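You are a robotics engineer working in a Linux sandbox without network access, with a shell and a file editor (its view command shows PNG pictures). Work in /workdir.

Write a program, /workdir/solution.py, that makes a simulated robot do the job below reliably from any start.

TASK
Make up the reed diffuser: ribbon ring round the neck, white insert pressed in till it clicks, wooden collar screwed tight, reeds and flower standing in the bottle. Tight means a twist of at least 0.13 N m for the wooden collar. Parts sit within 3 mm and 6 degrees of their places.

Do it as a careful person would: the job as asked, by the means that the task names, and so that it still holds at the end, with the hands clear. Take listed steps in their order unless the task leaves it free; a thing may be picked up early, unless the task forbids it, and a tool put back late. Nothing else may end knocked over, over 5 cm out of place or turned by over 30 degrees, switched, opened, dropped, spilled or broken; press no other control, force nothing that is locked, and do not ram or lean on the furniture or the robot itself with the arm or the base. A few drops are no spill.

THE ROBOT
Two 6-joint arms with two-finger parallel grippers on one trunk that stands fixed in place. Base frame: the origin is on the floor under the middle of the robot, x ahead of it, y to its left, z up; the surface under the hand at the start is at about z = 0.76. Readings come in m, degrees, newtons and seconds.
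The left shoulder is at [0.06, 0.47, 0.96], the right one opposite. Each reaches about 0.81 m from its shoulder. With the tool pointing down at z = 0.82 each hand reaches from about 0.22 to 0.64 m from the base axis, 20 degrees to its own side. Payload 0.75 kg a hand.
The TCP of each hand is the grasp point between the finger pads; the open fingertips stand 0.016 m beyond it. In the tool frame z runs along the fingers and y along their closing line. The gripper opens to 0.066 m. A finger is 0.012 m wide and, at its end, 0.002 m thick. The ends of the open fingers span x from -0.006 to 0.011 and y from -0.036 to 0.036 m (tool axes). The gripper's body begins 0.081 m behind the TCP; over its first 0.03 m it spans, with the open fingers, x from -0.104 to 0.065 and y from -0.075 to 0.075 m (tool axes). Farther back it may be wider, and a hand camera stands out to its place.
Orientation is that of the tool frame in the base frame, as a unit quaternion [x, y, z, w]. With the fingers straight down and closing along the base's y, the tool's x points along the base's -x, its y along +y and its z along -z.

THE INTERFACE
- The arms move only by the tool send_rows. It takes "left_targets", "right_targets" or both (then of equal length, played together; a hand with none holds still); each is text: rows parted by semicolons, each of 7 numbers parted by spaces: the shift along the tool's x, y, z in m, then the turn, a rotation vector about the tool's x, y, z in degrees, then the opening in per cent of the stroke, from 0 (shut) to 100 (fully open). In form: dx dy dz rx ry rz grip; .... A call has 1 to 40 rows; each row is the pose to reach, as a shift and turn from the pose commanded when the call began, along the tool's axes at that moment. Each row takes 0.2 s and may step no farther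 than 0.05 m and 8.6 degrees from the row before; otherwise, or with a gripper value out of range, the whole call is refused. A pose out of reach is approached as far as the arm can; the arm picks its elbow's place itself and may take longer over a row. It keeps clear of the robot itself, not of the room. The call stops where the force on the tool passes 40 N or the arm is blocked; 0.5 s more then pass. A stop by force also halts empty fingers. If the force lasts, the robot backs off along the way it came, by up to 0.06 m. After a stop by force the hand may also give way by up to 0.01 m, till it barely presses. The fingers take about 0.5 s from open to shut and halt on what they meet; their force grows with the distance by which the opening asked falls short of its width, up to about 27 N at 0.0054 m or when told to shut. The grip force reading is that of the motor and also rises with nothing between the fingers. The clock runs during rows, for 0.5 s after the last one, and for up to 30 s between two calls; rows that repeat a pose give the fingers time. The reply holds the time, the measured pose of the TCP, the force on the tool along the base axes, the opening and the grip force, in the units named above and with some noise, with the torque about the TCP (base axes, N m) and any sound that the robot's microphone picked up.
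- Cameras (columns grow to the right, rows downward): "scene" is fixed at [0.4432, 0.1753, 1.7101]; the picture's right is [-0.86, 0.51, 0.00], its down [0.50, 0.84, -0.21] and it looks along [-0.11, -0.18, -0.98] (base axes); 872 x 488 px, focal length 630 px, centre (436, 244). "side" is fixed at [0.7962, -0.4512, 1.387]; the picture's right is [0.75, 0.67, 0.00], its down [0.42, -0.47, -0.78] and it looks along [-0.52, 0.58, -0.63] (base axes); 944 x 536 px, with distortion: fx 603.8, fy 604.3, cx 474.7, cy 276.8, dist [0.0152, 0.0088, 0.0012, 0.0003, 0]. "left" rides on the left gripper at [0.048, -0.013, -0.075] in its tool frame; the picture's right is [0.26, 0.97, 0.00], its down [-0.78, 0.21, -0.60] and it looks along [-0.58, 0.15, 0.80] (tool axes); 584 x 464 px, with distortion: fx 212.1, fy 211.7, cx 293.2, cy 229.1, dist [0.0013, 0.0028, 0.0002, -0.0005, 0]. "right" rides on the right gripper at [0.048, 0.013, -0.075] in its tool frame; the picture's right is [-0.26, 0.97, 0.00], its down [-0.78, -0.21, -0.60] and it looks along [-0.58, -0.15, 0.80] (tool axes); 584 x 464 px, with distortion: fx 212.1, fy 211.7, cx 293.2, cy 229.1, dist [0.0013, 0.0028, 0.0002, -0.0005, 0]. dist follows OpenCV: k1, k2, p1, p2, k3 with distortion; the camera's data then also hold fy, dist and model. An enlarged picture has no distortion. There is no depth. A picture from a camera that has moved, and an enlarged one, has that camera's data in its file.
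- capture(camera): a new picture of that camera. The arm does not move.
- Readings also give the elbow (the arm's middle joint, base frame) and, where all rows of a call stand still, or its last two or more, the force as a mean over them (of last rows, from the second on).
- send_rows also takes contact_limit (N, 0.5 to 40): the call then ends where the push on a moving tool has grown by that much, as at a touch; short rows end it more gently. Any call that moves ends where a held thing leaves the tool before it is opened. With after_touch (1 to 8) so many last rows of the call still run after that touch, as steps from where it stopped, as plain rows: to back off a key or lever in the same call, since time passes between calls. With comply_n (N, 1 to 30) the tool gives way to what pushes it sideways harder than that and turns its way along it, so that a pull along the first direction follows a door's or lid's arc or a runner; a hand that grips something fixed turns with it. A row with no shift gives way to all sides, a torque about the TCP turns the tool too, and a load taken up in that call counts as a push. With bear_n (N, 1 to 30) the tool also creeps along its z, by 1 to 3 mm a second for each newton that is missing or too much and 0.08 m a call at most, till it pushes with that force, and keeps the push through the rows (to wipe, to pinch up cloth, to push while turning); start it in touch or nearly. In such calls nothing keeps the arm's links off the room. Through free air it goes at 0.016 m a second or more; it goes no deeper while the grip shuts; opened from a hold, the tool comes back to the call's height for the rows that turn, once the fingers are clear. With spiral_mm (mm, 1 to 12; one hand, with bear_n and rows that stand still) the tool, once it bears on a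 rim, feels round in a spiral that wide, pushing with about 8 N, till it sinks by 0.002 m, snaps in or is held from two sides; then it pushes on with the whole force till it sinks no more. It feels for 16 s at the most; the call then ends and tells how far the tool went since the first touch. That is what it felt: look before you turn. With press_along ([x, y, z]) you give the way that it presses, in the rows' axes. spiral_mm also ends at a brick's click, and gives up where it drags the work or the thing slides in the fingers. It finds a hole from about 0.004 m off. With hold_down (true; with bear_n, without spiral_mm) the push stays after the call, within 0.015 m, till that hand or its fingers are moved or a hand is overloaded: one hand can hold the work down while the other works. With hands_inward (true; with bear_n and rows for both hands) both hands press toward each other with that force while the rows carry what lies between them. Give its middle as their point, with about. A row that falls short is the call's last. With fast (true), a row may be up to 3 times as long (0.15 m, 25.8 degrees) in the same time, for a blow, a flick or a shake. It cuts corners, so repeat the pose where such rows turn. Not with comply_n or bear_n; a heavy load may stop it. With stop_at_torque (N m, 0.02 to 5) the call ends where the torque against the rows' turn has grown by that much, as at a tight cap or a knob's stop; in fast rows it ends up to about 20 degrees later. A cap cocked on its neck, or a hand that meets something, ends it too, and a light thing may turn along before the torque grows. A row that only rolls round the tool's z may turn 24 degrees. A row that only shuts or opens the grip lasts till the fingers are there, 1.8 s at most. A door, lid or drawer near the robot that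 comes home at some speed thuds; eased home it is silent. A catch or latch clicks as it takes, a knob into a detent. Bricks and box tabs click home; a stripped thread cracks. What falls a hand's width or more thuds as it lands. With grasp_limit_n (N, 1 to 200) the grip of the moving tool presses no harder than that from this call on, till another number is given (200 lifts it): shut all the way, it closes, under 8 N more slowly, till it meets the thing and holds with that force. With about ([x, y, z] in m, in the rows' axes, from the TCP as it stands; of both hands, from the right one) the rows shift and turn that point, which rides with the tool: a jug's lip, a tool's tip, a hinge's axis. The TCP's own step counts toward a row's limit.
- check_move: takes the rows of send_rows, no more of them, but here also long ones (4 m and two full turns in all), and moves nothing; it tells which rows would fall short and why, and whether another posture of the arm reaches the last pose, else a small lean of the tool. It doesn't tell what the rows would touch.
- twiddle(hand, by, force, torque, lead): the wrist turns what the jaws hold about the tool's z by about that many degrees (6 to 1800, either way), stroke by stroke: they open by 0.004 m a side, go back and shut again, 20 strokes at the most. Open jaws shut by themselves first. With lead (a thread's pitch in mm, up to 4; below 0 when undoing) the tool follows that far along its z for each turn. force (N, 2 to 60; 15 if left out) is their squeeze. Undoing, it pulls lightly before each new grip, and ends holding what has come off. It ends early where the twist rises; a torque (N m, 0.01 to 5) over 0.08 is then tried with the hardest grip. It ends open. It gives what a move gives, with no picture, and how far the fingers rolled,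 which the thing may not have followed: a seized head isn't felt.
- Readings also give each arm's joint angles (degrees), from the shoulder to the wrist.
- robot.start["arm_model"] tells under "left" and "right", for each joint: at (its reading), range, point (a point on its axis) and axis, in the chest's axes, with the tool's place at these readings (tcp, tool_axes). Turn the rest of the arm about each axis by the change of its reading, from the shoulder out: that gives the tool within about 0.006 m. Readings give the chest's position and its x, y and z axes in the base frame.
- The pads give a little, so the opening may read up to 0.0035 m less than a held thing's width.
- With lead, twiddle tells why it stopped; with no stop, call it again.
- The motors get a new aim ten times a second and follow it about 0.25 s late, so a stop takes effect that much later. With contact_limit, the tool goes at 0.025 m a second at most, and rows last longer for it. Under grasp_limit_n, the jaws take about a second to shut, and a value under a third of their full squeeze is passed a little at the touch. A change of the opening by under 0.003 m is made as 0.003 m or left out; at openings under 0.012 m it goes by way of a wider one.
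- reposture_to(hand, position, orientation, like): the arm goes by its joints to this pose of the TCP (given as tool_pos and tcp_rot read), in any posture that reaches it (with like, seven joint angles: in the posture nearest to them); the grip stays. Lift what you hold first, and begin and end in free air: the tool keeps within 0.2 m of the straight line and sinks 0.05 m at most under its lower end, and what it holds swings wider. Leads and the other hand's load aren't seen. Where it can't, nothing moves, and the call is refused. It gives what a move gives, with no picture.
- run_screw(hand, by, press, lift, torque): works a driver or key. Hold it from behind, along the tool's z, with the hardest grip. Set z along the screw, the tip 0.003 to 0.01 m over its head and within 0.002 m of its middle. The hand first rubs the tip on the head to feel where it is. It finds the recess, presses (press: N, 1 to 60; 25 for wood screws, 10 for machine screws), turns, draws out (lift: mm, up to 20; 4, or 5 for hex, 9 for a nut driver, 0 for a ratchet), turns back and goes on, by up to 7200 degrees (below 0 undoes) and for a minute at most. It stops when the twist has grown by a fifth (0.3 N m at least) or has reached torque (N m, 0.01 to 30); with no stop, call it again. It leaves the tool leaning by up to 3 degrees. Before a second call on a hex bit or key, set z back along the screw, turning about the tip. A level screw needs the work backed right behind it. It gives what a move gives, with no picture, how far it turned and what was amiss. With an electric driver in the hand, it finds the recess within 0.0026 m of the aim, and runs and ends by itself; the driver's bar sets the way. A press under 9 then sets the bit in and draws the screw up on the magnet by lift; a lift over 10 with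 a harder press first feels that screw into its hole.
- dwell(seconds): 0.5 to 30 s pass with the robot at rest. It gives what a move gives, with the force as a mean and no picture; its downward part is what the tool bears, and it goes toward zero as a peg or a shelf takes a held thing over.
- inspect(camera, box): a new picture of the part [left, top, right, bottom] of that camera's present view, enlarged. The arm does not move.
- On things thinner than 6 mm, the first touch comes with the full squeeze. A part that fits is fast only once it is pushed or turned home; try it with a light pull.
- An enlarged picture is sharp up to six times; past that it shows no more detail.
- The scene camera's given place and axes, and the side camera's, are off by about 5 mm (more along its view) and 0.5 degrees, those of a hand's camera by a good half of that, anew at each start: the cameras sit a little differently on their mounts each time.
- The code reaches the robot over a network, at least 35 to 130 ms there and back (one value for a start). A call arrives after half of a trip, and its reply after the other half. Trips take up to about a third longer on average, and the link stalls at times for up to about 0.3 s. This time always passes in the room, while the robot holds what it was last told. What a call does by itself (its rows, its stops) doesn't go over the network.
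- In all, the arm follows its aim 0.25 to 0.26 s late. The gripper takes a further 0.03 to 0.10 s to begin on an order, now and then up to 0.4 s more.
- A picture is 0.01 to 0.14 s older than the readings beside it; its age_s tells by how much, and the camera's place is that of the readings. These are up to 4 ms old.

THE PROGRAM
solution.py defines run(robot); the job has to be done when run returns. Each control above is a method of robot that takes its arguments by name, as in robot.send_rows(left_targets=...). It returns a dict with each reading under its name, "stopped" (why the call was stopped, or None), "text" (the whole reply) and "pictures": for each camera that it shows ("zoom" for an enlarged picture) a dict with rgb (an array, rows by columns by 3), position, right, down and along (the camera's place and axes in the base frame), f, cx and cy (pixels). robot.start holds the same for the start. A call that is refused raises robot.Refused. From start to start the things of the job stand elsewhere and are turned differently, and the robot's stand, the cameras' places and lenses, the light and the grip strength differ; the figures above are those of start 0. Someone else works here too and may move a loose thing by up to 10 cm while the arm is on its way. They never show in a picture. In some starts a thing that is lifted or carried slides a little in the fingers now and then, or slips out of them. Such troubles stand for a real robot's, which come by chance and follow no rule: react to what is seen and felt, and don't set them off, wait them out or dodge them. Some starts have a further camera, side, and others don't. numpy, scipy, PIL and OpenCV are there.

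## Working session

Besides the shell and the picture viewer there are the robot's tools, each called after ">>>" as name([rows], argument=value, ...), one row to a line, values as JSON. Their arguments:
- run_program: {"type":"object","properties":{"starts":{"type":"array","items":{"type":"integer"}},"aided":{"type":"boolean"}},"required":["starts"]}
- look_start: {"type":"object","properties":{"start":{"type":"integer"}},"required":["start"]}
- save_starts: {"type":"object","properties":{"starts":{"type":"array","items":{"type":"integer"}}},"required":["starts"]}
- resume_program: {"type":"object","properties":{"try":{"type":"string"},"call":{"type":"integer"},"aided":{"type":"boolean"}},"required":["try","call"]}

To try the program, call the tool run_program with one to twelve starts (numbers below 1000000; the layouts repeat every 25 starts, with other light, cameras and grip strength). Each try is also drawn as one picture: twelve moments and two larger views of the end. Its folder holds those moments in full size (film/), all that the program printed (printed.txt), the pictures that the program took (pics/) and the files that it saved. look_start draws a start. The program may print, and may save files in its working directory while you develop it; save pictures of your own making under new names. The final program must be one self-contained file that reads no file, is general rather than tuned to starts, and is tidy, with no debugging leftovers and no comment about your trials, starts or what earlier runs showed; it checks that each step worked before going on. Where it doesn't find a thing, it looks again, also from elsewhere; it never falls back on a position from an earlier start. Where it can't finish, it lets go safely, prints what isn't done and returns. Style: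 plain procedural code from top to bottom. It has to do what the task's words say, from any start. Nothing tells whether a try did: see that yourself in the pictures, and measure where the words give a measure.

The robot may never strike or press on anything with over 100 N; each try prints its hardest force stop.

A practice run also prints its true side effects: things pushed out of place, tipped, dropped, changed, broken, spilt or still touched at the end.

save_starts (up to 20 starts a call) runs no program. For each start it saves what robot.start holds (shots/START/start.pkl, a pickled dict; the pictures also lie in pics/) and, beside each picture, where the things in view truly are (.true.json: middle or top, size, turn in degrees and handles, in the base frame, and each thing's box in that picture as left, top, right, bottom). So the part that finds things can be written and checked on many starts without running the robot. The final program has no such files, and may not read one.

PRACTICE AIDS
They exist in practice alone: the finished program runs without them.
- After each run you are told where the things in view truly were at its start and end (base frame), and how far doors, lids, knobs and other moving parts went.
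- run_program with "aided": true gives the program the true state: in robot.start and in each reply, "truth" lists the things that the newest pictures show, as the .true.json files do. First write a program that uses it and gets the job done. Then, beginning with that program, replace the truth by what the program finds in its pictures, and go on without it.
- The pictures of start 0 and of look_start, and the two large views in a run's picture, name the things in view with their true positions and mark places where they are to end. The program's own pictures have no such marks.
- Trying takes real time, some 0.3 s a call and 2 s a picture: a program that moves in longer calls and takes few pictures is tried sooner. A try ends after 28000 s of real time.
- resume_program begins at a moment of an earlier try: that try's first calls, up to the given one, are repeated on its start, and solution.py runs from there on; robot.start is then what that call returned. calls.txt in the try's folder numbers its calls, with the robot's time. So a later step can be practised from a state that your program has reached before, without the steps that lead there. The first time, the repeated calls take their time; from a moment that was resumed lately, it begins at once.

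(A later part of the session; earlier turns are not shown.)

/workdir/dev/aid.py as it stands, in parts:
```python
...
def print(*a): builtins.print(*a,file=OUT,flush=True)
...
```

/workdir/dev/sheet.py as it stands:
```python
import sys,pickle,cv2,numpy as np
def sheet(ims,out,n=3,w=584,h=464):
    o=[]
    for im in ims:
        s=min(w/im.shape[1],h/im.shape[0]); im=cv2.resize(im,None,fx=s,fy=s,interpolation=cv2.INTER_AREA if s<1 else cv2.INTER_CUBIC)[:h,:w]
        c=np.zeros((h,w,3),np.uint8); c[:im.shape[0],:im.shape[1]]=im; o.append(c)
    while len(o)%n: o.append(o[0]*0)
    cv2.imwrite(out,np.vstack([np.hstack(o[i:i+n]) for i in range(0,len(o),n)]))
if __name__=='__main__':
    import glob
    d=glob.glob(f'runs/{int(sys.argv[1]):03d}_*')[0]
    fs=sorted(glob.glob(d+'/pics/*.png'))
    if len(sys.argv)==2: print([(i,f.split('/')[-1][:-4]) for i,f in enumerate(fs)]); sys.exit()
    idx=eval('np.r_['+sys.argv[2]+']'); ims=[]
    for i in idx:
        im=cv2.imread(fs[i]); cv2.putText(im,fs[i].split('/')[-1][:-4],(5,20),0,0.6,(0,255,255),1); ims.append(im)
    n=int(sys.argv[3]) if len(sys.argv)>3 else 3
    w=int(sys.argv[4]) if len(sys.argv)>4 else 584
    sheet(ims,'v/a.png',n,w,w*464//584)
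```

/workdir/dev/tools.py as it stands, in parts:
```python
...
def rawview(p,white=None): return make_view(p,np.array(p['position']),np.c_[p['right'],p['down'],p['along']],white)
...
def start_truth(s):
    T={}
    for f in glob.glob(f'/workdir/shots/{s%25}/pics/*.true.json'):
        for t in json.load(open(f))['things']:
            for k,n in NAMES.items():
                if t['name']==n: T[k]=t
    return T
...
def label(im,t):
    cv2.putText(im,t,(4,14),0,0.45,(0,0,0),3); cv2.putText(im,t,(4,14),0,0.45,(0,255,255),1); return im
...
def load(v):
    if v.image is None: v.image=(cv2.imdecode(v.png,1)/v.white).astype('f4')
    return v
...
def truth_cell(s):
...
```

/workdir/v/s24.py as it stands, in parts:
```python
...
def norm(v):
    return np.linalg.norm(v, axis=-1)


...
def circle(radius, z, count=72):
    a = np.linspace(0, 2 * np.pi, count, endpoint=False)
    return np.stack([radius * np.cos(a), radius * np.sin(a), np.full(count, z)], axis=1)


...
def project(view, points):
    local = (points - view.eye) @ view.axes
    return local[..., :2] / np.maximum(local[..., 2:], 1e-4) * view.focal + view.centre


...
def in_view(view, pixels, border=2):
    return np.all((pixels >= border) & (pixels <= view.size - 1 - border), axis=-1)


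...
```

```bash
cd /workdir; cat src/p7_hold.py src/p8_insert.py dev/dbg.py dev/h_screw.py dev/x19.py dev/x21.py
```

```text
# ---------------------------------------------------------------- holding the bottle for the other hand

HOLD_POINT = 0.005 * Z
# Side grasps on the bottle's body: the tool's lean and roll, and the height of the grasp.
HOLDS = [(70, 180, 0.078), (65, 180, 0.068), (60, 180, 0.057), (80, 0, 0.064), (72, 0, 0.050)]


def hold_plans(cell, arm, place):
    """The ways in which an arm can come in from the side and hold a bottle that stands at a place."""
    lean, roll, height, bearing = np.array([hold + (bearing,) for hold in HOLDS for bearing in np.arange(0, 360, 10)]).T
    axes, hand = tool_axes(bearing, lean, roll), hand_beads(STROKE)
    grasp = place + height[:, None] * Z - axes @ HOLD_POINT
    avoid = obstacles(cell, arm, ON_BOTTLE, other=False)
    merit, postures = np.ones(len(axes)), []
    for back, up in ((0, 0), (0.03, 0.02), (0.06, 0.02)):
        joints = joints_for(arm, grasp - back * turn(2, bearing)[..., 0] + up * Z, axes)
        merit = np.minimum(merit, range_left(joints) / 6)
        able = merit > 0
        merit[able] = np.minimum(merit[able], (clearance(arm, joints[able], hand, avoid, table=False) - 0.004) / 0.016)
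        postures.append(joints)
    return [Record(arm=arm, axes=axes[k], height=height[k], joints=postures[0][k], entry=postures[2][k],
                   merit=merit[k] - awkwardness(postures[0][k])) for k in np.flatnonzero(merit > 0)]


def gaps_to_holder(arm, joints, hand, holding):
    holder = holding.arm
    centres, radii = arm_beads(holder, holding.joints[None], hand_beads(0.048))
    return clearance(arm, joints, hand, np.c_[centres[0], radii], table=False)


def plan_screwing(cell, arm, place):
    """How a hand can turn the collar of a bottle at a place while the other holds it; None if it can't."""
    point, hand = 0.006 * Z, hand_beads(0.050)
    axes = tool_axes(BEARINGS, 0)
    joints, merit = merits(cell, arm, point, place + 0.122 * Z, axes, hand, ON_BOTTLE)
    order = np.argsort(joints[:, 5] * arm.mirror[5])
    joints, merit, axes, best = joints[order], merit[order], axes[order], None
    if merit.max() <= 0:
        return None
    for holding in hold_plans(cell, other_arm(cell, arm), place):
        both = np.minimum(merit, (gaps_to_holder(arm, joints, hand, holding) - 0.002) / 0.012)
        strokes = np.lib.stride_tricks.sliding_window_view(both, 7).min(axis=1)
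        k = np.argmax(strokes)
        score = min(strokes[k], 1) + holding.merit
        if strokes[k] > 0 and (best is None or score > best.score):
            best = Record(arm=arm, holding=holding, joints=joints[k], axes=axes[k], score=score, stroke=strokes[k])
    return best


def hold_bottle(cell, holding):
    """Come in from the side and take hold of the bottle's body."""
    arm, bottle = holding.arm, cell.things["bottle"]
    set_grip(cell, arm, STROKE)
    travel(cell, arm, holding.entry)
    found = refit(cell, look(cell, arm), bottle, others_than(cell, "bottle"), reach=0.008, lean=1.0)
    found = refit(cell, look(cell, arm), found, others_than(cell, "bottle"), reach=0.002, lean=1.0)
    dbg("   side view", found.match, (found.place - bottle.place) * 1000)  #DBG
    if not found.good or norm(found.place - bottle.place) > 0.012:
        raise RuntimeError("the bottle isn't where it was")
    place = np.r_[found.place[:2], TABLE + holding.height]
    slide(cell, arm, place + 0.015 * Z - point_now(arm, HOLD_POINT))
    line_up(cell, arm, HOLD_POINT, place, holding.axes, 0.002, skew=0.8)
    lower(cell, arm, HOLD_POINT, place[2], 0.003)
    set_grip(cell, arm, 0)
    dbg("   hold", arm.opening, (point_now(arm, HOLD_POINT) - place) * 1000, tool_pose(arm)[1][2, 1] * 57.3)  #DBG
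    if not 0.042 < arm.opening < 0.051:
        raise RuntimeError("the hand missed the bottle")


# ---------------------------------------------------------------- the insert

# The plug has 0.2 mm of play in the bore, less than the arm can aim. Tilted, its low edge goes in first and finds the wall.
TILT, PLUG = 15.0, 0.01003


def waist_bearings(arm, place):
    """Bearings of the tool at which its fingers close about the way that the waist moves them."""
    return heading(place - arm.shoulder) + np.array([-24, -12, 0, 12, 24, 156, 204])


def low_edge(arm, axes):
    """The point of the tool at the lowest edge of the tilted plug, and the level direction in which that edge lies."""
    up = axes @ arm.load.axes[:, 2]
    return arm.load.place + PLUG * unit(up * up[2] - Z) @ axes, unit(up * [1, 1, 0])


def tilt_over_neck(cell, arm):
    """Hold the insert, tilted along the fingers' closing line, with its low edge over the rim."""
    mouth = cell.things["bottle"].place + MOUTH * Z
    level = upright(arm, waist_bearings(arm, mouth))
    tilts = spin(np.radians(TILT) * np.vstack([sign * unit(np.cross(Z, level[..., 1])) for sign in (1, -1)]))
    plan = best_pose(cell, arm, arm.load.place, mouth, tilts @ np.vstack([level, level]), hand_beads(0.04), ON_BOTTLE)
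    if plan.score < 0:
        raise RuntimeError("the hand can't hold the insert over the bottle")
    up = plan.axes @ arm.load.axes[:, 2]
    go_over(cell, arm, plan.joints, 0.055)
    look_at_part(cell, arm, "bottle")
    for height in (0.028, 0.012):
        mouth = measure_bottle(cell, arm)
        measure_load(cell, arm)
        axes = swing(plan.axes @ arm.load.axes[:, 2], up) @ plan.axes
        edge, low = low_edge(arm, axes)
        line_up(cell, arm, edge, mouth + 0.008 * low, axes, 0.0012)
        lower(cell, arm, edge, mouth[2] + height, 0.003)
    lower(cell, arm, edge, mouth[2] + 0.004, 0.004)
    sink(cell, arm, edge, mouth[2] + 0.003)


def tipped(bottle, shift):
    """The bottle, tipped over the edge of its foot so that its mouth has moved by shift."""
    rotation, pivot = spin(np.cross(Z, shift) / MOUTH), bottle.place + STACK["bottle"][0][0] * unit(shift)
    return Record(name="bottle", place=pivot + rotation @ (bottle.place - pivot), axes=rotation @ bottle.axes)


def follows(cell, arm, mouth, shift):
    """Whether the bottle's mouth has come along by a shift, rather than stayed."""
    bottle = Record(name="bottle", place=mouth - MOUTH * Z, axes=np.eye(3))
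    view = look(cell, arm, mouth - [0.05 * Z, 0 * Z], 0.035)
    fits = [refit(cell, view, guess, others_than(cell, "bottle"), reach=0.0015, slack=(0.001,) * 3, lean=1.0, edges_of=rim_outline)
            for guess in (bottle, tipped(bottle, shift))]
    best = max(fits, key=lambda found: found.count)
    moved = (best.place + MOUTH * best.axes[:, 2] - mouth) @ unit(shift)
    dbg("   follows", [round(f.match, 2) for f in fits], round(moved * 1000, 1), round(norm(shift) * 1000, 1))  #DBG
    return moved > max(norm(shift) - 0.0025, 0.002)


def hook_into_bore(cell, arm):
    """Dip the plug's low edge into the bore, a little deeper each time, till it draws the bottle along."""
    edge, low = low_edge(arm, tool_pose(arm)[1])
    mouth = measure_bottle(cell, arm)
    inside = mouth + 0.008 * low
    for _ in range(5):
        miss = inside - point_at(arm, landing(arm, exact_joints(arm), edge, mouth[2]), edge)
        dbg_where(cell, arm, "trim", edge, low, mouth)  #DBG
        if abs(miss @ np.cross(Z, low)) < 0.0005 and norm(miss) < 0.0012:
            break
        wrist_turn(cell, arm, edge, 0 * Z, 0.8 * miss, 20)
    for depth in (0.0008, 0.0017, 0.0026, 0.0035):
        if not sink(cell, arm, edge, mouth[2] - depth):
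            break
        dbg_where(cell, arm, "dip", edge, low, mouth)  #DBG
        swivel(cell, arm, edge, mouth + 0.018 * low - point_now(arm, edge))
        dbg_where(cell, arm, "swept", edge, low, mouth)  #DBG
        if follows(cell, arm, mouth, ((point_now(arm, edge) - mouth) @ low - PLUG) * low):
            return mouth
        swivel(cell, arm, edge, inside - 0.001 * low - point_now(arm, edge))
    raise RuntimeError("the insert doesn't find the bore")


def right_in_bore(cell, arm, mouth):
    """Turn the hooked insert upright, which sinks it into the bore, and let the bottle back onto its foot."""
    edge, low = low_edge(arm, tool_pose(arm)[1])
    sink(cell, arm, edge, point_now(arm, edge)[2] - 0.001)
    for _ in range(5):
        wrist_turn(cell, arm, edge, np.radians(2) * np.cross(low, Z), 0.5 * (mouth + 0.0165 * low - point_now(arm, edge)))
        dbg_where(cell, arm, "turn", edge, low, mouth)  #DBG
    sink(cell, arm, edge, mouth[2] - 0.0045)
    swivel(cell, arm, edge, mouth + 0.010 * low - point_now(arm, edge))
    dbg_where(cell, arm, "back", edge, low, mouth)  #DBG
import pickle as _pk, time as _time
np.set_printoptions(precision=4,suppress=True,linewidth=220)
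_OUT=open('out.txt','w'); _VIEWS=[]; _ST=Record(t=0,truth={},calls=0,reeds=[],joints=False)
_N={'ribbon ring':'ring','neck insert':'insert','wooden collar':'collar','diffuser bottle':'bottle','reed block':'block','wood flower':'flower'}
def dbg(*a): print('%6.1f c%d'%(_ST.t,_ST.calls),*a,file=_OUT,flush=True)
def _truth(r):
    if 'truth' in r:
        reeds=[]
        for t in r['truth']:
            if t['name']=='reed': reeds.append(t)
            if t['name'] in _N: _ST.truth[_N[t['name']]]=t
        if reeds: _ST.reeds=reeds
def dbg_wrap(robot):
    _truth(robot.start)
    def wrap(name):
        f=getattr(robot,name)
        def g(**k):
            r=f(**k); _ST.calls+=1; _truth(r); _ST.t=r.get('time_s',_ST.t); return r
        return g
    return Record(start=robot.start,Refused=robot.Refused,**{n:wrap(n) for n in('send_rows','capture','inspect','reposture_to','twiddle','dwell')})
def dbg_reply(cell,arm,r):
    extra=[l for l in r['text'].split('\n') if not l.startswith(('left_','right_','chest','right joints','left joints','truth','time_s'))]
    if _ST.joints: dbg('      J',arm.side[0],'aim',np.round(arm.aim,2),'lag',np.round(exact_joints(arm)-arm.aim,2),'p',np.round(tool_pose(arm)[0]*1000,1),'F',arm.force,'T',np.array(r[arm.side+'_wrist_torque']),'o',arm.opening)
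    if extra: dbg('   TEXT',arm.side,' | '.join(extra)[:400])
def true_place(name):
    t=_ST.truth.get(name)
    if t is None: return None
    c=np.array(t['centre'],float)
    if name=='ring': c=c+turn(2,t['yaw'])@[0,0.003,0]
    return c-Z*t['size'][2]/2
def dbg_true(*names):
    for n in names:
        if n=='reed': dbg('   TRUE reeds',[(t['centre'],t['tilt']) for t in _ST.reeds])
        elif n in _ST.truth: dbg('   TRUE',n,true_place(n) if n!='flower' else _ST.truth[n]['centre'],'yaw',_ST.truth[n]['yaw'],'tilt',_ST.truth[n]['tilt'])
def dbg_look(cell,v):
    v.index=len(_VIEWS); v.fits=[]
    a=v.arm
    _VIEWS.append(dict(t=_ST.t,call=_ST.calls,image=np.round(v.image*v.white).astype('u1'),white=v.white,eye=v.eye,axes=v.axes,focal=v.focal,centre=v.centre,size=v.size,screens=v.screens,
        cam=a.side if a else 'scene',tool=tool_pose(a) if a else None,opening=a.opening if a else None,fits=v.fits,truth=dict(_ST.truth),reeds=list(_ST.reeds),things={k:dict(name=t.name,place=t.place,axes=t.axes) for k,t in cell.things.items()}))
def dbg_fit(cell,v,f):
    v.fits.append({k:x for k,x in vars(f).items() if k in('name','place','axes','match','count','debug','good')})
def dbg_calibration(cell,res):
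    e=[(t.place-true_place(k))[:2]*1000 for k,t in cell.things.items() if k in LANDMARKS and true_place(k) is not None]
    dbg('   calib n',len(res),'res',np.percentile(norm(res),[50,90,100]).round(1),'err',np.round(e,1).tolist())
def dbg_state(cell):
    return dict(arms=[vars(a) for a in cell.arms],cell={k:v for k,v in vars(cell).items() if k not in('robot','arms','sightings')})
def dbg_mark(cell,tag):
    r=cell.robot; cell.robot=None
    _pk.dump(cell,open('cell_%s_%d.pkl'%(tag,_ST.calls),'wb')); cell.robot=r; dbg('MARK',tag)
def dbg_end():
    for v in _VIEWS:
        v['image']=cv2.imencode('.png',v['image'],[cv2.IMWRITE_PNG_COMPRESSION,1])[1]
    _pk.dump(_VIEWS,open('views.pkl','wb'))
def dbg_compare(f):
    t=_ST.truth.get(f.name)
    if t and f.name in('insert','bottle','collar'): dbg('   CMP',f.name,np.round((f.place+f.axes[:,2]*STACK[f.name][-1][2]/2-t['centre'])*1000,1),round(angle_between(f.axes[:,2],Z),1),t['tilt'])
def dbg_where(cell,arm,t,edge,low,mouth):
    d=point_now(arm,edge)-mouth
    if _ST.truth: look(cell,arm,mouth,0.035)
    dbg('  ',t,np.round(1000*np.array([d@low,d@np.cross(Z,low),d[2]]),1),round(angle_between(carried(arm).axes[:,2],Z),1),*[(_ST.truth[k]['tilt'],_ST.truth[k]['centre'][2]) for k in('insert','bottle') if k in _ST.truth])
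def push(cell,arm):
    r=cell.last; F=np.array(r[arm.side+'_wrist_force']); T=np.array(r[arm.side+'_wrist_torque'])
    d=arm.read_place-arm.shoulder; ax=unit(np.cross(d,Z))
    return (np.cross(d,F)+T)@ax/norm(d[:2])
def bear(cell,arm,point,xy,force):
    for k in range(25):
        q=exact_joints(arm); here=point_at(arm,q,point)
        goal=landing(arm,np.r_[xy[:5],q[5]],point,here[2]-np.clip(0.0004*(force-push(cell,arm)),0.001,0.004))
        cell.last=send(cell,arm,list(line(arm.aim,arm.aim+0.7*(goal-q),3)[1:]))
        if push(cell,arm)>force: break
    dbg('bear',k,round(push(cell,arm),1),point_now(arm,point)*1000)
def roll(cell,arm,deg,step=15):
    n=int(abs(deg)/step+0.99)
    cell.last=r=send(cell,arm,list(line(arm.aim,arm.aim+np.eye(6)[5]*deg*arm.mirror[5],n+1)[1:]))
    look(cell,arm,cell.things['bottle'].place+0.1*Z,0.05); T=_ST.truth
    dbg('roll',round(arm.aim[5]),'lag %.2f'%(exact_joints(arm)-arm.aim)[5],'Tz',r[arm.side+'_wrist_torque'][2],'P %.1f'%push(cell,arm),'z %.1f'%(1000*tool_pose(arm)[0][2]),'col',T['collar']['centre'],T['collar']['yaw'],'bot',T['bottle']['centre'][:2],T['bottle']['yaw'],T['bottle']['tilt'],'rel',(T['bottle']['yaw']-T['collar']['yaw'])%360)
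def job(cell):
    left,right=cell.arms; cell.things['ring'].axes=turn(2,-45)
    d=turn(2,39-90)@turn(1,-8)@X; cell.things['flower']=Record(name='flower',place=np.array([0.302,-0.114,0.765])-0.118*d,axes=swing(Z,d))
    b=cell.things['bottle'].place; cell.things['insert']=Record(name='insert',place=b+0.1085*Z,axes=np.eye(3))
    arm=left; tip=FINGERTIP*Z
    set_grip(cell,arm,0.017)
    p=best_pose(cell,arm,tip,b+0.121*Z,tool_axes(BEARINGS,0),hand_beads(0.017),ON_BOTTLE)
    travel(cell,arm,raised(arm,p.joints,0.05),margin=0.015)
    for h in(0.02,0.004):
        ins=cell.things['insert']; view=look(cell,arm,ins.place,0.035)
        f=refit(cell,view,ins,reach=0.004,slack=(0.004,0.004,0.001),lean=2); dbg(f.match); dbg_compare(f); top=f.place+0.0127*Z
        line_up(cell,arm,tip,top,p.axes,0.001); lower(cell,arm,tip,top[2]+h,0.003)
    dbg_mark(cell,'press'); _ST.joints=True
    goal=landing(arm,exact_joints(arm),tip,top[2]-0.005)
    for k in range(30):
        r=send(cell,arm,list(line(arm.aim,arm.aim+0.7*(goal-exact_joints(arm)),3)[1:]))
        if k%4==3: look(cell,arm,top,0.035); dbg_true('bottle')
        if r['stopped'] or abs(arm.force[2])>33: break
    look(cell,arm,top,0.035); dbg_true('insert','bottle'); dbg_mark(cell,'pressed')
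    for k in range(4): send(cell,arm,list(line(arm.aim,arm.aim+0.4*(goal+RAISE*1.5-arm.aim),3)[1:]))
    lift(cell,arm,0.04); look(cell,arm,top,0.035); dbg_true('insert','bottle'); dbg_mark(cell,'off')
def push(cell,arm):
    r=cell.last; F=np.array(r[arm.side+'_wrist_force']); T=np.array(r[arm.side+'_wrist_torque'])
    d=arm.read_place-arm.shoulder; ax=unit(np.cross(d,Z))
    return (np.cross(d,F)+T)@ax/norm(d[:2])
def bear(cell,arm,point,xy,force):
    for k in range(25):
        q=exact_joints(arm); here=point_at(arm,q,point)
        goal=landing(arm,np.r_[xy[:5],q[5]],point,here[2]-np.clip(0.0004*(force-push(cell,arm)),0.001,0.004))
        cell.last=send(cell,arm,list(line(arm.aim,arm.aim+0.7*(goal-q),3)[1:]))
        if push(cell,arm)>force: break
    dbg('bear',k,round(push(cell,arm),1),point_now(arm,point)*1000)
def roll(cell,arm,deg,step=15):
    n=int(abs(deg)/step+0.99)
    cell.last=r=send(cell,arm,list(line(arm.aim,arm.aim+np.eye(6)[5]*deg*arm.mirror[5],n+1)[1:]))
    look(cell,arm,cell.things['bottle'].place+0.1*Z,0.05); T=_ST.truth
    dbg('roll',round(arm.aim[5]),'lag %.2f'%(exact_joints(arm)-arm.aim)[5],'Tz',r[arm.side+'_wrist_torque'][2],'P %.1f'%push(cell,arm),'z %.1f'%(1000*tool_pose(arm)[0][2]),'col',T['collar']['centre'],T['collar']['yaw'],'bot',T['bottle']['centre'][:2],T['bottle']['yaw'],T['bottle']['tilt'],'rel',(T['bottle']['yaw']-T['collar']['yaw'])%360)
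def job(cell):
    arm=cell.arms[0]; b=cell.things['bottle'].place
    place=b+(0.109+0.016)*Z; point=0.006*Z
    axes=tool_axes(BEARINGS,0); J,m=merits(cell,arm,point,place,axes,hand_beads(0.055),ON_BOTTLE)
    _ST.joints=True
    k=np.argmin(np.abs(J[:,5]*arm.mirror[5]+155)); travel(cell,arm,raised(arm,J[k],0.035),but=('collar',))
    view=look(cell,arm,place,0.05); g=spot(view,'collar',table_grid(b[:2]-0.06,b[:2]+0.06),b[2]+0.109)[0]; dbg(g.place,cell.things['collar'].place)
    c=refit(cell,view,g,reach=0.003,lean=2); dbg(c.match); dbg_compare(c); dbg_true('collar')
    line_up(cell,arm,point,c.place+0.016*Z,axes[k],0.0008); lower(cell,arm,point,c.place[2]+0.016)
    set_grip(cell,arm,0); dbg_mark(cell,'grip'); _ST.joints=False
    cell.last=send(cell,arm,[arm.aim]); q0=exact_joints(arm)
    roll(cell,arm,1); roll(cell,arm,30); roll(cell,arm,30)
    bear(cell,arm,point,q0,10)
    for k in range(6): roll(cell,arm,40)
    dbg_mark(cell,'turned')
```

```bash
cd /workdir; cat dev/t5.py dev/tools.py dev/log.py dev/show.py dev/x17.py dev/x18.py dev/x26.py dev/x25.py dev/lay.py 2>/dev/null; ls runs | tail -5
```

```text
exec(open('/workdir/dev/tools.py').read())
import time,multiprocessing as mp
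HOLDS=eval(sys.argv[1]); FORE=float(sys.argv[2]); REAL=int(sys.argv[3])
_ab=arm_beads
def arm_beads(arm,j,h):
    c,r=_ab(arm,j,h); r[-10:-3]=FORE; return c,r
def hold_plans(cell, arm, place):
    lean, roll, height, bearing = np.array([hold + (bearing,) for hold in HOLDS for bearing in np.arange(0, 360, 6)]).T
    axes, hand = tool_axes(bearing, lean, roll), hand_beads(STROKE)
    joints=joints_for(arm,place + height[:, None] * Z - axes @ HOLD_POINT,axes)
    avoid = obstacles(cell, arm, ON_BOTTLE, other=False); merit=np.minimum(range_left(joints)/6,1)
    for rise in (0,3,6,9):
        able = merit > 0
        merit[able] = np.minimum(merit[able], (clearance(arm, joints[able]+rise*RAISE, hand, avoid, table=False) - 0.004) / 0.016)
    return [Record(arm=arm, axes=axes[k], height=height[k], joints=joints[k], merit=merit[k]) for k in np.flatnonzero(merit > 0)]
def screw_merit(cell,arm,place):
    point, hand = 0.006 * Z, hand_beads(0.048)
    axes = tool_axes(BEARINGS, 0)
    joints, merit = merits(cell, arm, point, place + 0.119 * Z, axes, hand, ON_BOTTLE)
    order = np.argsort(joints[:, 5] * arm.mirror[5]); joints, merit = joints[order], merit[order]
    if np.lib.stride_tricks.sliding_window_view(merit,5).min(axis=1).max()<=0: return 0
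    best=0
    for h in sorted(hold_plans(cell, other_arm(cell, arm), place),key=lambda h:-h.merit)[:20]:
        if h.merit<=best: break
        both = np.minimum(merit, (gaps_to_holder(arm, joints, hand, h) - 0.002) / 0.012)
        best=max(best,min(np.lib.stride_tricks.sliding_window_view(both, 5).min(axis=1).max(),h.merit))
    return best
def one(s):
    cell=truth_cell(s); S=500; im=np.full((220,330,3),255,'u1'); P=lambda p:(int((0.33-p[1])*S),int((0.64-p[0])*S))
    TT=[t for f in glob.glob(f'/workdir/shots/{s}/pics/*.true.json') for t in json.load(open(f))['things']]
    R=np.array([t['centre'][:2] for t in TT if t['name']=='reed']); edge=min([t['centre'][0]-{'25':0,'35':0.057,'50':0.114}[t['name'][:2]] for t in TT if 'hang tag' in t['name']] or [0.3])-0.045
    if REAL:
        for k in range(4):
            if norm(R-cell.things[k].place[:2]).min()>0.01: del cell.things[k]
    b=cell.things['bottle'].place; good=[]; B=thing_beads([t for k,t in cell.things.items() if k!='bottle'])
    for x in np.arange(0.24,0.58,0.02):
        for y in np.arange(-0.24,0.25,0.02):
            p=np.array([x,y,TABLE])
            if x<edge+0.04 or (norm(B[:,:2]-p[:2])-B[:,3]).min()<0.04: cv2.rectangle(im,P(p+0.009),P(p-0.009),(225,225,225),-1); continue
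            m=[screw_merit(cell,a,p) for a in cell.arms]
            cv2.rectangle(im,P(p+0.009),P(p-0.009),(int(255-200*m[1]),int(255-60*max(m)),int(255-200*m[0])),-1)
            if max(m)>0.7: good.append(norm(p-b))
    for k,t in cell.things.items():
        for q in placed(SHAPES[t.name],t.place,t.axes): cv2.circle(im,P(q),max(int(q[3]*S),1),(0,0,255) if k in('bottle',0,1,2,3) else (0,0,0),1)
    t='%d here %.2f near %.2f n%d'%(s,max(screw_merit(cell,a,b) for a in cell.arms),min(good or [9]),len(good))
    return label(im,t),t
for lean,roll,h in HOLDS:
    B=placed(hand_beads(0.066),h*Z-tool_axes(0,lean,roll)@HOLD_POINT,tool_axes(0,lean,roll)); print(lean,roll,h,round((B[:,2]-B[:,3]).min(),3))
o=mp.Pool(2).map(one,range(20)); print(' | '.join(x[1] for x in o)); sheet([x[0] for x in o],'v/a.png',4,330,220)
import pickle, json, glob, sys, os
sys.path.insert(0,'/workdir/dev')
from sheet import sheet
for f in sorted(glob.glob('/workdir/src/p*.py')): exec(compile(open(f).read(),f,'exec'))
np.set_printoptions(precision=4,suppress=True,linewidth=200)
NAMES={'ring':'ribbon ring','insert':'neck insert','collar':'wooden collar','bottle':'diffuser bottle','block':'reed block','flower':'wood flower'}
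def rawview(p,white=None): return make_view(p,np.array(p['position']),np.c_[p['right'],p['down'],p['along']],white)
def loadpic(f):
    f=f.replace('.png','')
    p={k:(np.array(v) if isinstance(v,list) else v) for k,v in json.load(open(f+'.json')).items()}; p['rgb']=cv2.imread(f+'.png')[:,:,::-1]; return p
def start_truth(s):
    T={}
    for f in glob.glob(f'/workdir/shots/{s%25}/pics/*.true.json'):
        for t in json.load(open(f))['things']:
            for k,n in NAMES.items():
                if t['name']==n: T[k]=t
    return T
def draw(view,fits,scale=1,crop=False):
    im=np.clip(view.image[:,:,::-1]*190,0,255).astype('u1')
    if crop:
        P=np.vstack([f.debug[0] for f in fits if hasattr(f,'debug')] or [view.size[None]/2]); P=np.clip(P,0,view.size-1)
        c=(P.min(0)+P.max(0))/2; r=max(np.ptp(P,axis=0).max()*0.6,15); scale=crop/2/r; o=c-r
    else: o=np.zeros(2)
    im=cv2.warpAffine(im,np.array([[scale,0,-o[0]*scale],[0,scale,-o[1]*scale]]),(crop,crop) if crop else tuple((view.size*scale).astype(int)),flags=cv2.INTER_CUBIC)
    for f in fits:
        if not hasattr(f,'debug'): continue
        for a,b,g,u in zip(*f.debug[:4]):
            cv2.circle(im,tuple(np.round(np.clip((a-o)*scale,-1e4,1e4)*16).astype(int)),18,(0,255,0) if g else (0,0,255) if u else (255,0,0),-1,cv2.LINE_AA,4)
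    return im
def label(im,t):
    cv2.putText(im,t,(4,14),0,0.45,(0,0,0),3); cv2.putText(im,t,(4,14),0,0.45,(0,255,255),1); return im
def rundir(n): return glob.glob(f'/workdir/runs/{int(n):03d}_*')[0] if '_' not in str(n) else f'/workdir/runs/{n}'
def views(n):
    out=[]
    for k,v in enumerate(pickle.load(open(rundir(n)+'/views.pkl','rb'))):
        v=Record(**v); v.png=v.image; v.k=k; v.fits=[Record(**f) for f in v.fits]; v.things={a:Record(**t) for a,t in v.things.items()}; v.image=None; out.append(v)
    return out
def load(v):
    if v.image is None: v.image=(cv2.imdecode(v.png,1)/v.white).astype('f4')
    return v
def lastfits(v): return list({f.name:f for f in v.fits}.values())
def truth_cell(s):
    st=pickle.load(open(f'/workdir/shots/{s}/start.pkl','rb')); cell=make_cell(Record(start=st)); T=start_truth(s)
    for k,t in T.items():
        c=np.array(t['centre'])
        if k=='flower':
            d=turn(2,t['yaw']-90)@turn(1,t['tilt']-90)@X; cell.things[k]=Record(name=k,place=c-0.118*d,axes=swing(Z,d))
        else: set_thing(cell,Record(name=k,place=np.r_[c[:2],TABLE],axes=turn(2,t['yaw'])))
    for f in glob.glob(f'/workdir/shots/{s}/pics/*.true.json'):
        for t in json.load(open(f))['things']:
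            if t['name'].endswith('gift bow'): cell.things['bag']=Record(name='bag',place=np.array([t['centre'][0]+0.03,t['centre'][1],TABLE]),axes=np.eye(3))
    for a in cell.arms: a.aim=a.joints=rest_posture(a)
    return cell
import sys,glob,re
f=glob.glob(f'/workdir/runs/{int(sys.argv[1]):03d}_*/out.txt' if '_' not in sys.argv[1] else f'/workdir/runs/{sys.argv[1]}/out.txt')[0]
skip=sys.argv[2].split(',') if len(sys.argv)>2 else []
out=[];prev=None
for l in open(f):
    l=l.rstrip(); m=re.match(r'\s*[\d.]+ c\d+\s+(creep|line_up|settle) (.*)',l)
    if any(s in l for s in skip): continue
    if m:
        v=re.sub(r'\s+',' ',m.group(2)).replace('[ ','[').replace(' ]',']').replace('. ',' ').replace('.]',']')
        if m.group(1)=='line_up': v=v.split(']')[0]+']'
        if prev==m.group(1): out[-1]+=' '+v
        else: out.append(l[:m.start(2)]+v)
        prev=m.group(1)
    else: out.append(l[:260]); prev=None
print('\n'.join(re.sub(r' +',' ',o) for o in out))
exec(open('/workdir/dev/tools.py').read())
V=views(sys.argv[1])
if len(sys.argv)==2:
    print(' '.join(f"{v.k}:{v.cam[0]}{int(v.focal[0])}@{v.call}"+''.join(f"[{f.name[:3]}{f.match:.2f}]" for f in lastfits(v)) for v in V)); sys.exit()
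n=int(sys.argv[3]) if len(sys.argv)>3 else 3; w=int(sys.argv[4]) if len(sys.argv)>4 else 584
ims=[label(draw(load(V[i]),lastfits(V[i]) if len(sys.argv)<6 else []),f'{V[i].k} {V[i].cam} c{V[i].call} '+' '.join(f'{f.name} {f.match:.2f}' for f in lastfits(V[i]))) for i in eval('np.r_['+sys.argv[2]+']')]
sheet(ims,'v/a.png',n,w,w*464//584)
def job(cell):
    left,right=cell.arms; cell.things['ring'].axes=turn(2,-45)
    d=turn(2,39-90)@turn(1,-8)@X; cell.things['flower']=Record(name='flower',place=np.array([0.302,-0.114,0.765])-0.118*d,axes=swing(Z,d))
    b=cell.things['bottle'].place; cell.things['insert']=Record(name='insert',place=b+0.1085*Z,axes=np.eye(3))
    park(cell,left)
    p=plan_screwing(cell,left,b); cell.plan=p; hold_bottle(cell,p.holding); arm=left
    set_grip(cell,arm,0.017); travel(cell,arm,raised(arm,p.joints,0.05),margin=0.015)
    tip=FINGERTIP*Z
    for h in(0.02,0.005):
        ins=cell.things['insert']; view=look(cell,arm,ins.place,0.035)
        f=refit(cell,view,ins,reach=0.004,slack=(0.004,0.004,0.001),lean=2); dbg(f.match); dbg_compare(f); top=f.place+0.0127*Z
        line_up(cell,arm,tip,top,p.axes,0.001); lower(cell,arm,tip,top[2]+h,0.003)
    dbg_mark(cell,'press'); _ST.joints=True
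    goal=landing(arm,exact_joints(arm),tip,top[2]-0.003)
    for k in range(22):
        r=send(cell,arm,list(line(arm.aim,arm.aim+0.7*(goal-exact_joints(arm)),3)[1:]))
        if 'click' in r['text'] or r['stopped'] or abs(arm.force[2])>33: dbg(r['text'][-400:],list(r)); break
    look(cell,arm,top,0.035); dbg_true('insert','bottle'); dbg_mark(cell,'pressed')
def job(cell):
    arm,right=cell.arms; tip=FINGERTIP*Z; _ST.joints=True
    top=point_now(arm,tip)
    goal=landing(arm,exact_joints(arm),tip,top[2]-0.003)
    for k in range(22):
        r=send(cell,arm,list(line(arm.aim,arm.aim+0.7*(goal-exact_joints(arm)),3)[1:]))
        if 'click' in r['text'] or r['stopped'] or abs(arm.force[2])>36: dbg(r['text'][-600:],list(r)); break
    look(cell,arm,top,0.035); dbg_true('insert','bottle'); dbg_mark(cell,'pressed')
def push(cell,arm):
    r=cell.last; F=np.array(r[arm.side+'_wrist_force']); T=np.array(r[arm.side+'_wrist_torque'])
    d=arm.read_place-arm.shoulder; ax=unit(np.cross(d,Z))
    return (np.cross(d,F)+T)@ax/norm(d[:2])
def bear(cell,arm,point,xy,force):
    for k in range(25):
        q=exact_joints(arm); here=point_at(arm,q,point)
        goal=landing(arm,np.r_[xy[:5],q[5]],point,here[2]-np.clip(0.0004*(force-push(cell,arm)),0.001,0.004))
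        cell.last=send(cell,arm,list(line(arm.aim,arm.aim+0.7*(goal-q),3)[1:]))
        if push(cell,arm)>force: break
    dbg('bear',k,round(push(cell,arm),1),point_now(arm,point)*1000)
def roll(cell,arm,deg,step=15):
    n=int(abs(deg)/step+0.99)
    cell.last=r=send(cell,arm,list(line(arm.aim,arm.aim+np.eye(6)[5]*deg*arm.mirror[5],n+1)[1:]))
    look(cell,arm,cell.things['bottle'].place+0.1*Z,0.05); T=_ST.truth
    dbg('roll',round(arm.aim[5]),'lag %.2f'%(exact_joints(arm)-arm.aim)[5],'Tz',r[arm.side+'_wrist_torque'][2],'P %.1f'%push(cell,arm),'z %.1f'%(1000*tool_pose(arm)[0][2]),'col',T['collar']['centre'],T['collar']['yaw'],'bot',T['bottle']['centre'][:2],T['bottle']['yaw'],T['bottle']['tilt'],'rel',(T['bottle']['yaw']-T['collar']['yaw'])%360)
def job(cell):
    arm,right=cell.arms; point=0.006*Z; b=cell.things['bottle'].place
    axes=tool_axes(BEARINGS,0); J=joints_for(arm,b+0.122*Z-axes@point,axes); k=np.argmin(np.abs(J[:,5]+61)); _ST.joints=True
    travel(cell,arm,raised(arm,J[k],0.04),margin=0.015,but=('collar',))
    view=look(cell,arm,b+0.12*Z,0.05); g=spot(view,'collar',table_grid(b[:2]-0.06,b[:2]+0.06),b[2]+0.107)[0]
    c=refit(cell,view,g,reach=0.003,lean=2,slack=(0.01,0.01,0.002)); dbg(c.match); dbg_compare(c)
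    line_up(cell,arm,point,c.place+0.016*Z,axes[k],0.0008)
    for k in range(3):
        stroke(cell,arm,np.zeros(6),np.array([1,0,1,1,1,1]))
        for j in range(3): send(cell,arm,[arm.aim])
exec(open('/workdir/dev/tools.py').read())
ims=[]
for s in range(20):
    cell=truth_cell(s); st=cell.robot.start
    v=rawview(st['pictures']['scene'])
    S=500; x,y=np.meshgrid(np.arange(0.85,0.15,-1/S),np.arange(0.5,-0.5,-1/S),indexing='ij')
    im=np.clip(sample(v.image,project(v,np.stack([x,y,0*x+TABLE],-1)))[:,:,::-1]*170,0,255).astype('u1')
    P=lambda p:(int((0.5-p[1])*S),int((0.85-p[0])*S))
    for k,t in cell.things.items():
        for b in placed(SHAPES[t.name],t.place,t.axes): cv2.circle(im,P(b),max(int(b[3]*S),1),dict(bottle=(0,0,255),ring=(255,0,255),insert=(255,255,0),collar=(0,200,255),block=(0,60,120),reed=(0,0,0),flower=(0,160,0),bag=(200,100,0))[t.name],1)
    for a in cell.arms: cv2.circle(im,P(a.shoulder),int(0.585*S),(0,120,0),1)
    ims.append(label(im,str(s)))
sheet(ims,'v/a.png',4,500,350)
048_start0
049_start0
050_start0
051_start0
052_start0
```

```bash
cd /workdir; mkdir -p old; cp -r src old/src_053; cat dev/ed.py; cat dev/x15.py dev/x14.py dev/x4.py | head -60; python dev/log.py 040 | tail -42 | cut -c1-200
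```

```text
def sub(f,a,b,n=1):
    f='/workdir/'+f if '/' in f else __import__('glob').glob('/workdir/src/'+f+'*')[0]
    s=open(f).read(); assert s.count(a)>=1,(f,a); assert n==0 or s.count(a)==1,('many',a); open(f,'w').write(s.replace(a,b))
def job(cell):
    arm,right=cell.arms; tip=cell.S.tip; e=np.eye(6)
    shift_joints(cell,arm,8*RAISE); anchor(cell,arm); shift_joints(cell,arm,-3*RAISE)
    A0=arm.aim.copy(); Q0=[]
    def rep(t):
        look(cell,arm,point_now(arm,tip),0.01); q=exact_joints(arm)
        if not Q0: Q0.append(q); Q0.append(point_now(arm,tip)); dbg('lag',np.round(q-A0,2),np.round(q))
        dbg(t,' '.join('%d'%round(x*100) for x in(arm.aim-A0)[:2]),'|',' '.join('%d'%round(x*100) for x in(q-Q0[0])[:5]),'| z %.1f'%((point_now(arm,tip)-Q0[1])[2]*1000))
    rep('0')
    for k in range(8): follow(cell,arm,[arm.aim-0.05*RAISE]*8); rep('cr')
    follow(cell,arm,[arm.aim+0.4*RAISE]); rep('back')
    for k in range(6):
        follow(cell,arm,list(line(arm.aim,arm.aim+e[0]*(-1)**k,9)[1:])); rep('sw')
    for k in range(6): note_reply(cell,arm,cell.robot.dwell(seconds=5)); rep('dw')
    for k in range(6):
        follow(cell,arm,list(line(arm.aim,arm.aim+e[0]*(-1)**k,9)[1:])); rep('sw')
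    for k in range(12): follow(cell,arm,[arm.aim+0.1*e[2]*(1 if k<6 else -1)]*3); rep('el')
    for k in range(12): follow(cell,arm,[arm.aim+0.1*e[4]*(1 if k<6 else -1)]*3); rep('q5')
def side(cell,tag,p,r=22):
    pic=cell.cameras['side']; eye,axes=camera_frame(pic)
    l=(p-eye)@axes; u=l[:2]/l[2]*pic['f']+[pic['cx'],pic['cy']]
    z=cell.robot.inspect(camera='side',box=[int(u[0]-r*1.76),int(u[1]-r),int(u[0]+r*1.76),int(u[1]+r)])['pictures']['zoom']
    cv2.imwrite(f'side_{tag}.png',z['rgb'][:,:,::-1])
def job(cell):
    arm,right=cell.arms; p=cell.things['bottle'].place+MOUTH*Z
    take_readings(arm,cell.robot.dwell(seconds=0.5)); side(cell,'a',p,28); dbg_true('insert','bottle')
    for k,g in enumerate((44,52,64,64)):
        r=cell.robot.send_rows(left_targets=f'0 0 0 0 0 0 {g}'); dbg(r['left_opening'],r['left_tool_pos']); side(cell,'bcde'[k],p,28); dbg_true('insert','bottle')
def vantage(cell,arm,target,dist,elev,bear=None):
    r=cell.random; n=3000
    b=r.uniform(-180,180,n) if bear is None else bear+r.uniform(-10,10,n)
    eye=target+dist*(turn(2,b)@turn(1,-elev))[:,:,0]
    axes=tool_axes(r.uniform(-180,180,n),r.uniform(0,90,n),r.choice([0,180],n)+r.uniform(-20,20,n))
    place=eye-axes@arm.mount[0]
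    d=unit(((target-eye)[:,None]@(axes@arm.mount[1]))[:,0])
    ok=(d[:,2]>0.8)&(d[:,1]<-0.1)&(np.abs(d[:,0])<0.3)
    j=joints_for(arm,place,axes); j=j[ok&(range_left(j)>3)]
    if not len(j): return None
    c=clearance(arm,j,hand_beads(arm.opening),obstacles(cell,arm)); j=j[c>0.012]
    if not len(j): return None
    return j[np.argmin(norm(j-arm.joints))]
def job(cell):
    left,arm=cell.arms; b=cell.things['bottle']; t=b.place+0.12*Z
    for elev,dist,bear in ((15,0.17,215),(15,0.17,-45),(20,0.17,45),(30,0.2,250)):
        j=None
        for k in range(6):
            if j is None: j=vantage(cell,arm,t,dist+0.015*k,elev,bear)
        if j is None: dbg('none',elev); continue
        try: travel(cell,arm,j)
        except RuntimeError as e: dbg(e); continue
        look(cell,arm,t,0.02); measure_bottle(cell,left); measure_load(cell,left); dbg(carried(left).place); dbg_true('insert')
 466.1 c291 CMP insert [ 3. -1.9 -1.2] 15.3 15
 466.1 c291 line_up [0.1 2.3 -0] [-0.2 1.3 -0] [0.4 -1.3 -0] [-0.2 1.5 -0] [1.1 -2.2 -0] [-1.7 2.5 -0] [1 -1.8 -0] [-0.6 1.4 -0] [-0.3 -0.7 -0]
 478.5 c302 bottle 0.84
 478.5 c302 CMP bottle [ 1.5 -1.8 -0.1] 0.1 0
 478.5 c303 load 0.84 [-0.2 0. 0.2] [-12.4 -8.3]
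 478.5 c303 CMP insert [ 2.1 -1.7 -1.2] 15.1 15
 478.5 c303 line_up [1.6 -1.5 -0] [-0.9 0.7 -0]
 485.8 c309 creep 2.7 2.7 2.6 2.3 2.1 0.9 0.4 -0.0
 502.1 c318 bottle 0.81
 502.1 c318 CMP bottle [ 1.3 -1.8 -0.1] 0.1 0
 502.1 c319 trim [8. 0.3 3.7] 15.2 (15, 0.891) (0, 0.819)
 504.7 c320 creep 4.4 4.4 4.3 4.2 4.0 3.8 3.5 3.2 1.8 1.7 1.5 1.4 1.1 1.2
 534.0 c334 ERR the insert doesn't find the bore
 535.4 c335 travel left 0 2 [ 50. 38. 55. -11. 85. 6.] [0.064 0.046]
 536.4 c338 bottle 0.86
 536.4 c338 CMP bottle [ 1.2 -1.8 0.3] 0.1 0
 536.4 c339 load 0.82 [ 0.1 0. -0.2] [-13.7 -6.3]
 536.4 c339 CMP insert [ 2.3 -2.6 -0.8] 15.3 15
 536.4 c339 line_up [0.6 1.9 -0] [-0 0.7 -0]
 541.0 c344 bottle 0.87
 541.0 c344 CMP bottle [ 1.4 -1.9 -0.2] 0.1 0
 541.0 c345 load 0.85 [-0.1 0. 0. ] [-12.6 -8. ]
 541.0 c345 CMP insert [ 1.9 -2.2 -1.1] 15.1 15
 541.0 c345 line_up [0.5 0.1 -0]
 547.1 c350 creep 2.0 2.0 1.8 1.5 1.3 0.9 0.7 0.5 0.3 0.0
 567.6 c361 bottle 0.82
 567.6 c361 CMP bottle [ 1.6 -1.7 -0.2] 0.1 0
 567.6 c362 trim [ 8.1 -0.2 3. ] 15.1 (15, 0.891) (0, 0.819)
 573.6 c364 trim [8.7 0.5 4. ] 15.1 (15, 0.892) (0, 0.819)
 575.9 c365 creep 6.5 4.7 4.4 2.8 2.6 2.4 2.4 2.3 2.1 2.0 1.7 1.5 1.2 1.2 0.9 0.8 0.4 -0.0
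 614.1 c384 dip [ 8.3 0.3 -0.7] 15.1 (15, 0.887) (0, 0.819)
 616.4 c386 swept [16.6 0.6 -0.6] 15.0 (15, 0.887) (0, 0.819)
 616.4 c387 follows [np.float64(0.79), np.float64(0.51)] 0.5 6.4
 621.1 c389 creep 1.5 1.5 1.5 1.5 0.9 0.7 0.5 0.2
 637.3 c398 dip [ 9.5 0.2 -1.3] 15.0 (15, 0.886) (0, 0.819)
 639.6 c400 swept [15.7 0.8 0.7] 15.0 (15, 0.889) (0, 0.819)
 639.6 c401 follows [np.float64(0.78), np.float64(0.53)] 0.3 5.6
 644.3 c403 creep 3.3 3.5 3.6 3.8 3.6 3.5 3.5 3.3
 660.6 c411 ERR the insert doesn't find the bore
 661.6 c413 TRUE insert [0.439 0.083 0.8685] yaw -15.0 tilt 0
 661.6 c413 TRUE bottle [0.439 0.083 0.76 ] yaw -46.0 tilt 0
 663.1 c414 MARK in
```

```bash
cd /workdir; python - <<'E'
exec(open('/workdir/dev/tools.py').read())
ims=[]
for s in (3,10,14,18):
    st=pickle.load(open(f'shots/{s}/start.pkl','rb')); ims.append(label(np.ascontiguousarray(st['pictures']['scene']['rgb'][:,:,::-1]),str(s)))
sheet(ims,'v/a.png',2,872,488)
E
```

```text
(no output)
```

View /workdir/v/a.png

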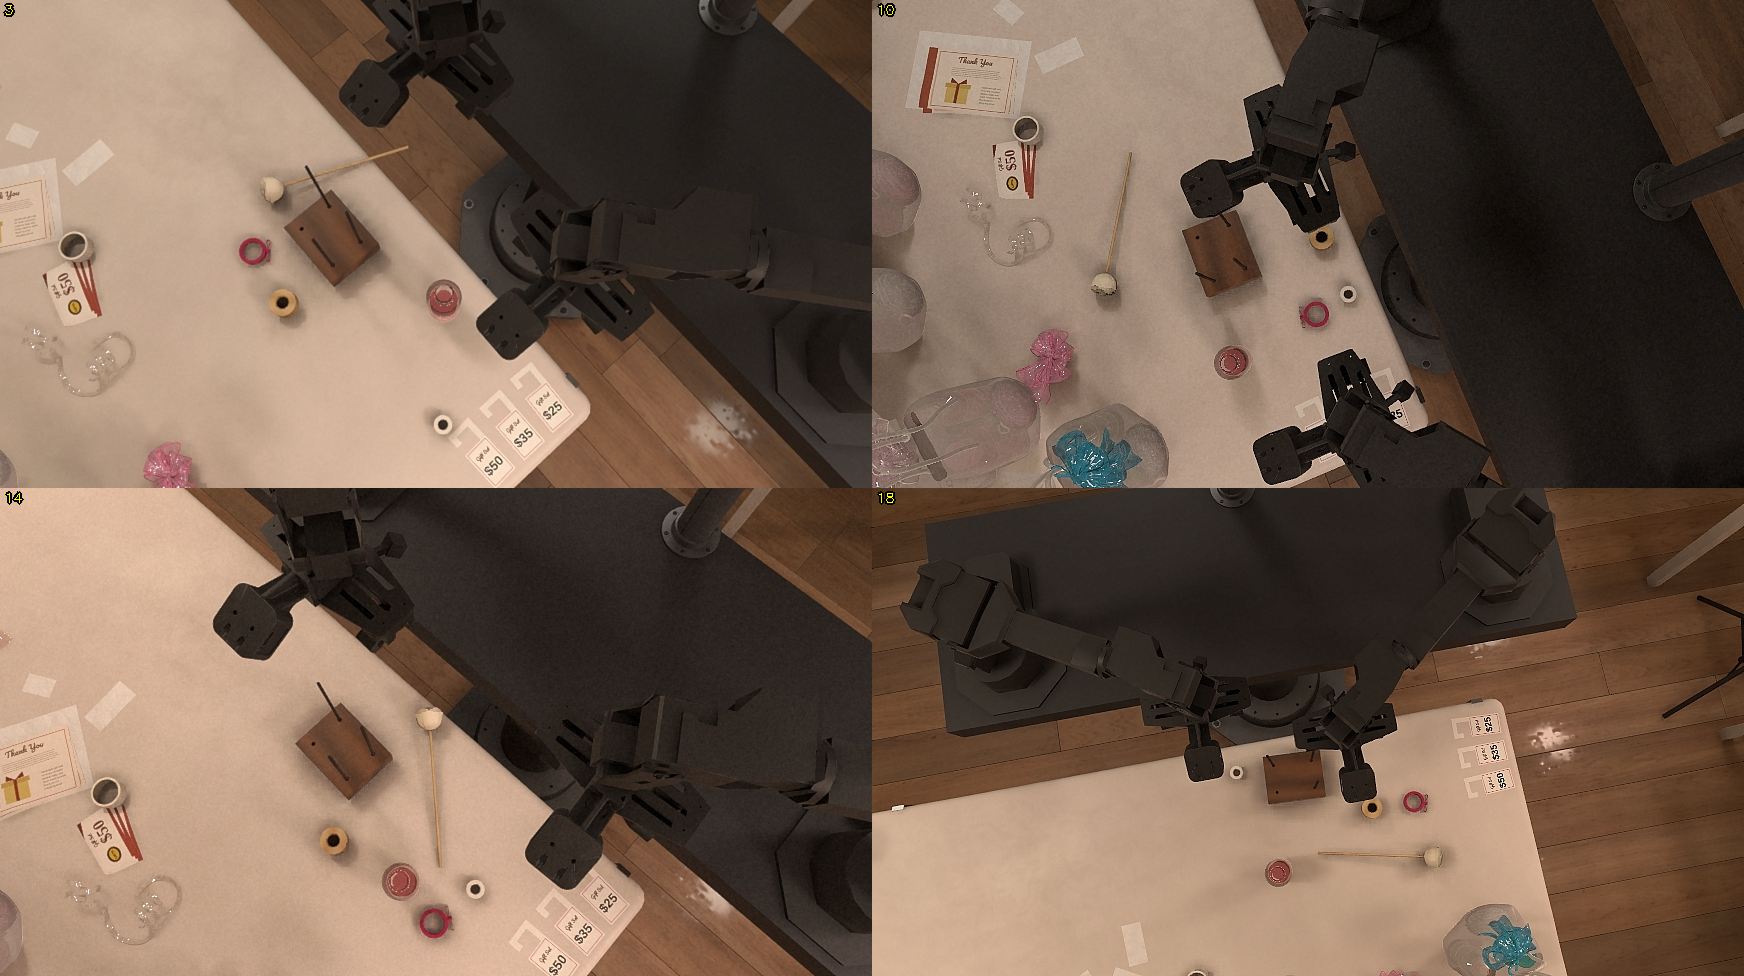

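```bash
cd /workdir; python - <<'E'
exec(open('/workdir/dev/tools.py').read())
ims=[]
for s in (0,3,7,10,14,18):
    cell=truth_cell(s); f=cell.things['flower']; h=f.place+0.218*f.axes[:,2]
    for cam in ('scene','left','right'):
        v=rawview(cell.robot.start['pictures'][cam]); p=project(v,h)
        if not in_view(v,p,20) or (cam=='scene' and s in (0,7)): continue
        r=0.05*v.focal[0]/norm(h-v.eye); k=100/r
        im=cv2.warpAffine(v.image,np.array([[k,0,100-p[0]*k],[0,k,100-p[1]*k]]),(200,200),flags=cv2.INTER_CUBIC)
        log=np.log(np.maximum(im,0)+0.03); y=log[...,1]-log[...,2]
        a=np.clip(im[:,:,::-1]*190,0,255).astype('u1'); b=cv2.cvtColor(np.clip(y*500+60,0,255).astype('u1'),cv2.COLOR_GRAY2BGR)
        for t in (0,0.178,0.2,0.218,0.236):
            cv2.circle(b,tuple(((project(v,f.place+t*f.axes[:,2])-p)*k+100).astype(int)),2,(0,0,255),-1)
        ims.append(label(np.hstack([a,b]),f'{s} {cam} {np.round(im[95:105,95:105].mean((0,1)),2)}'))
    print(s,f.place,h, start_truth(s)['flower']['size'])
sheet(ims[:12],'v/a.png',4,400,200)
E
```

```text
0 [ 0.2285 -0.0232  0.7486] [ 0.3643 -0.191   0.7789] [0.04, 0.04, 0.236]
3 [ 0.2807 -0.1789  0.7557] [ 0.4845 -0.253   0.7785] [0.04, 0.04, 0.236]
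7 [ 0.6275 -0.2029  0.7607] [ 0.4104 -0.2105  0.7797] [0.04, 0.04, 0.236]
10 [ 0.522  -0.3858  0.7617] [ 0.6273 -0.1959  0.7807] [0.04, 0.04, 0.236]
14 [0.4108 0.0545 0.7628] [ 0.2652 -0.1071  0.778 ] [0.04, 0.04, 0.236]
18 [0.5206 0.0335 0.7617] [0.5694 0.2451 0.7807] [0.04, 0.04, 0.236]
```

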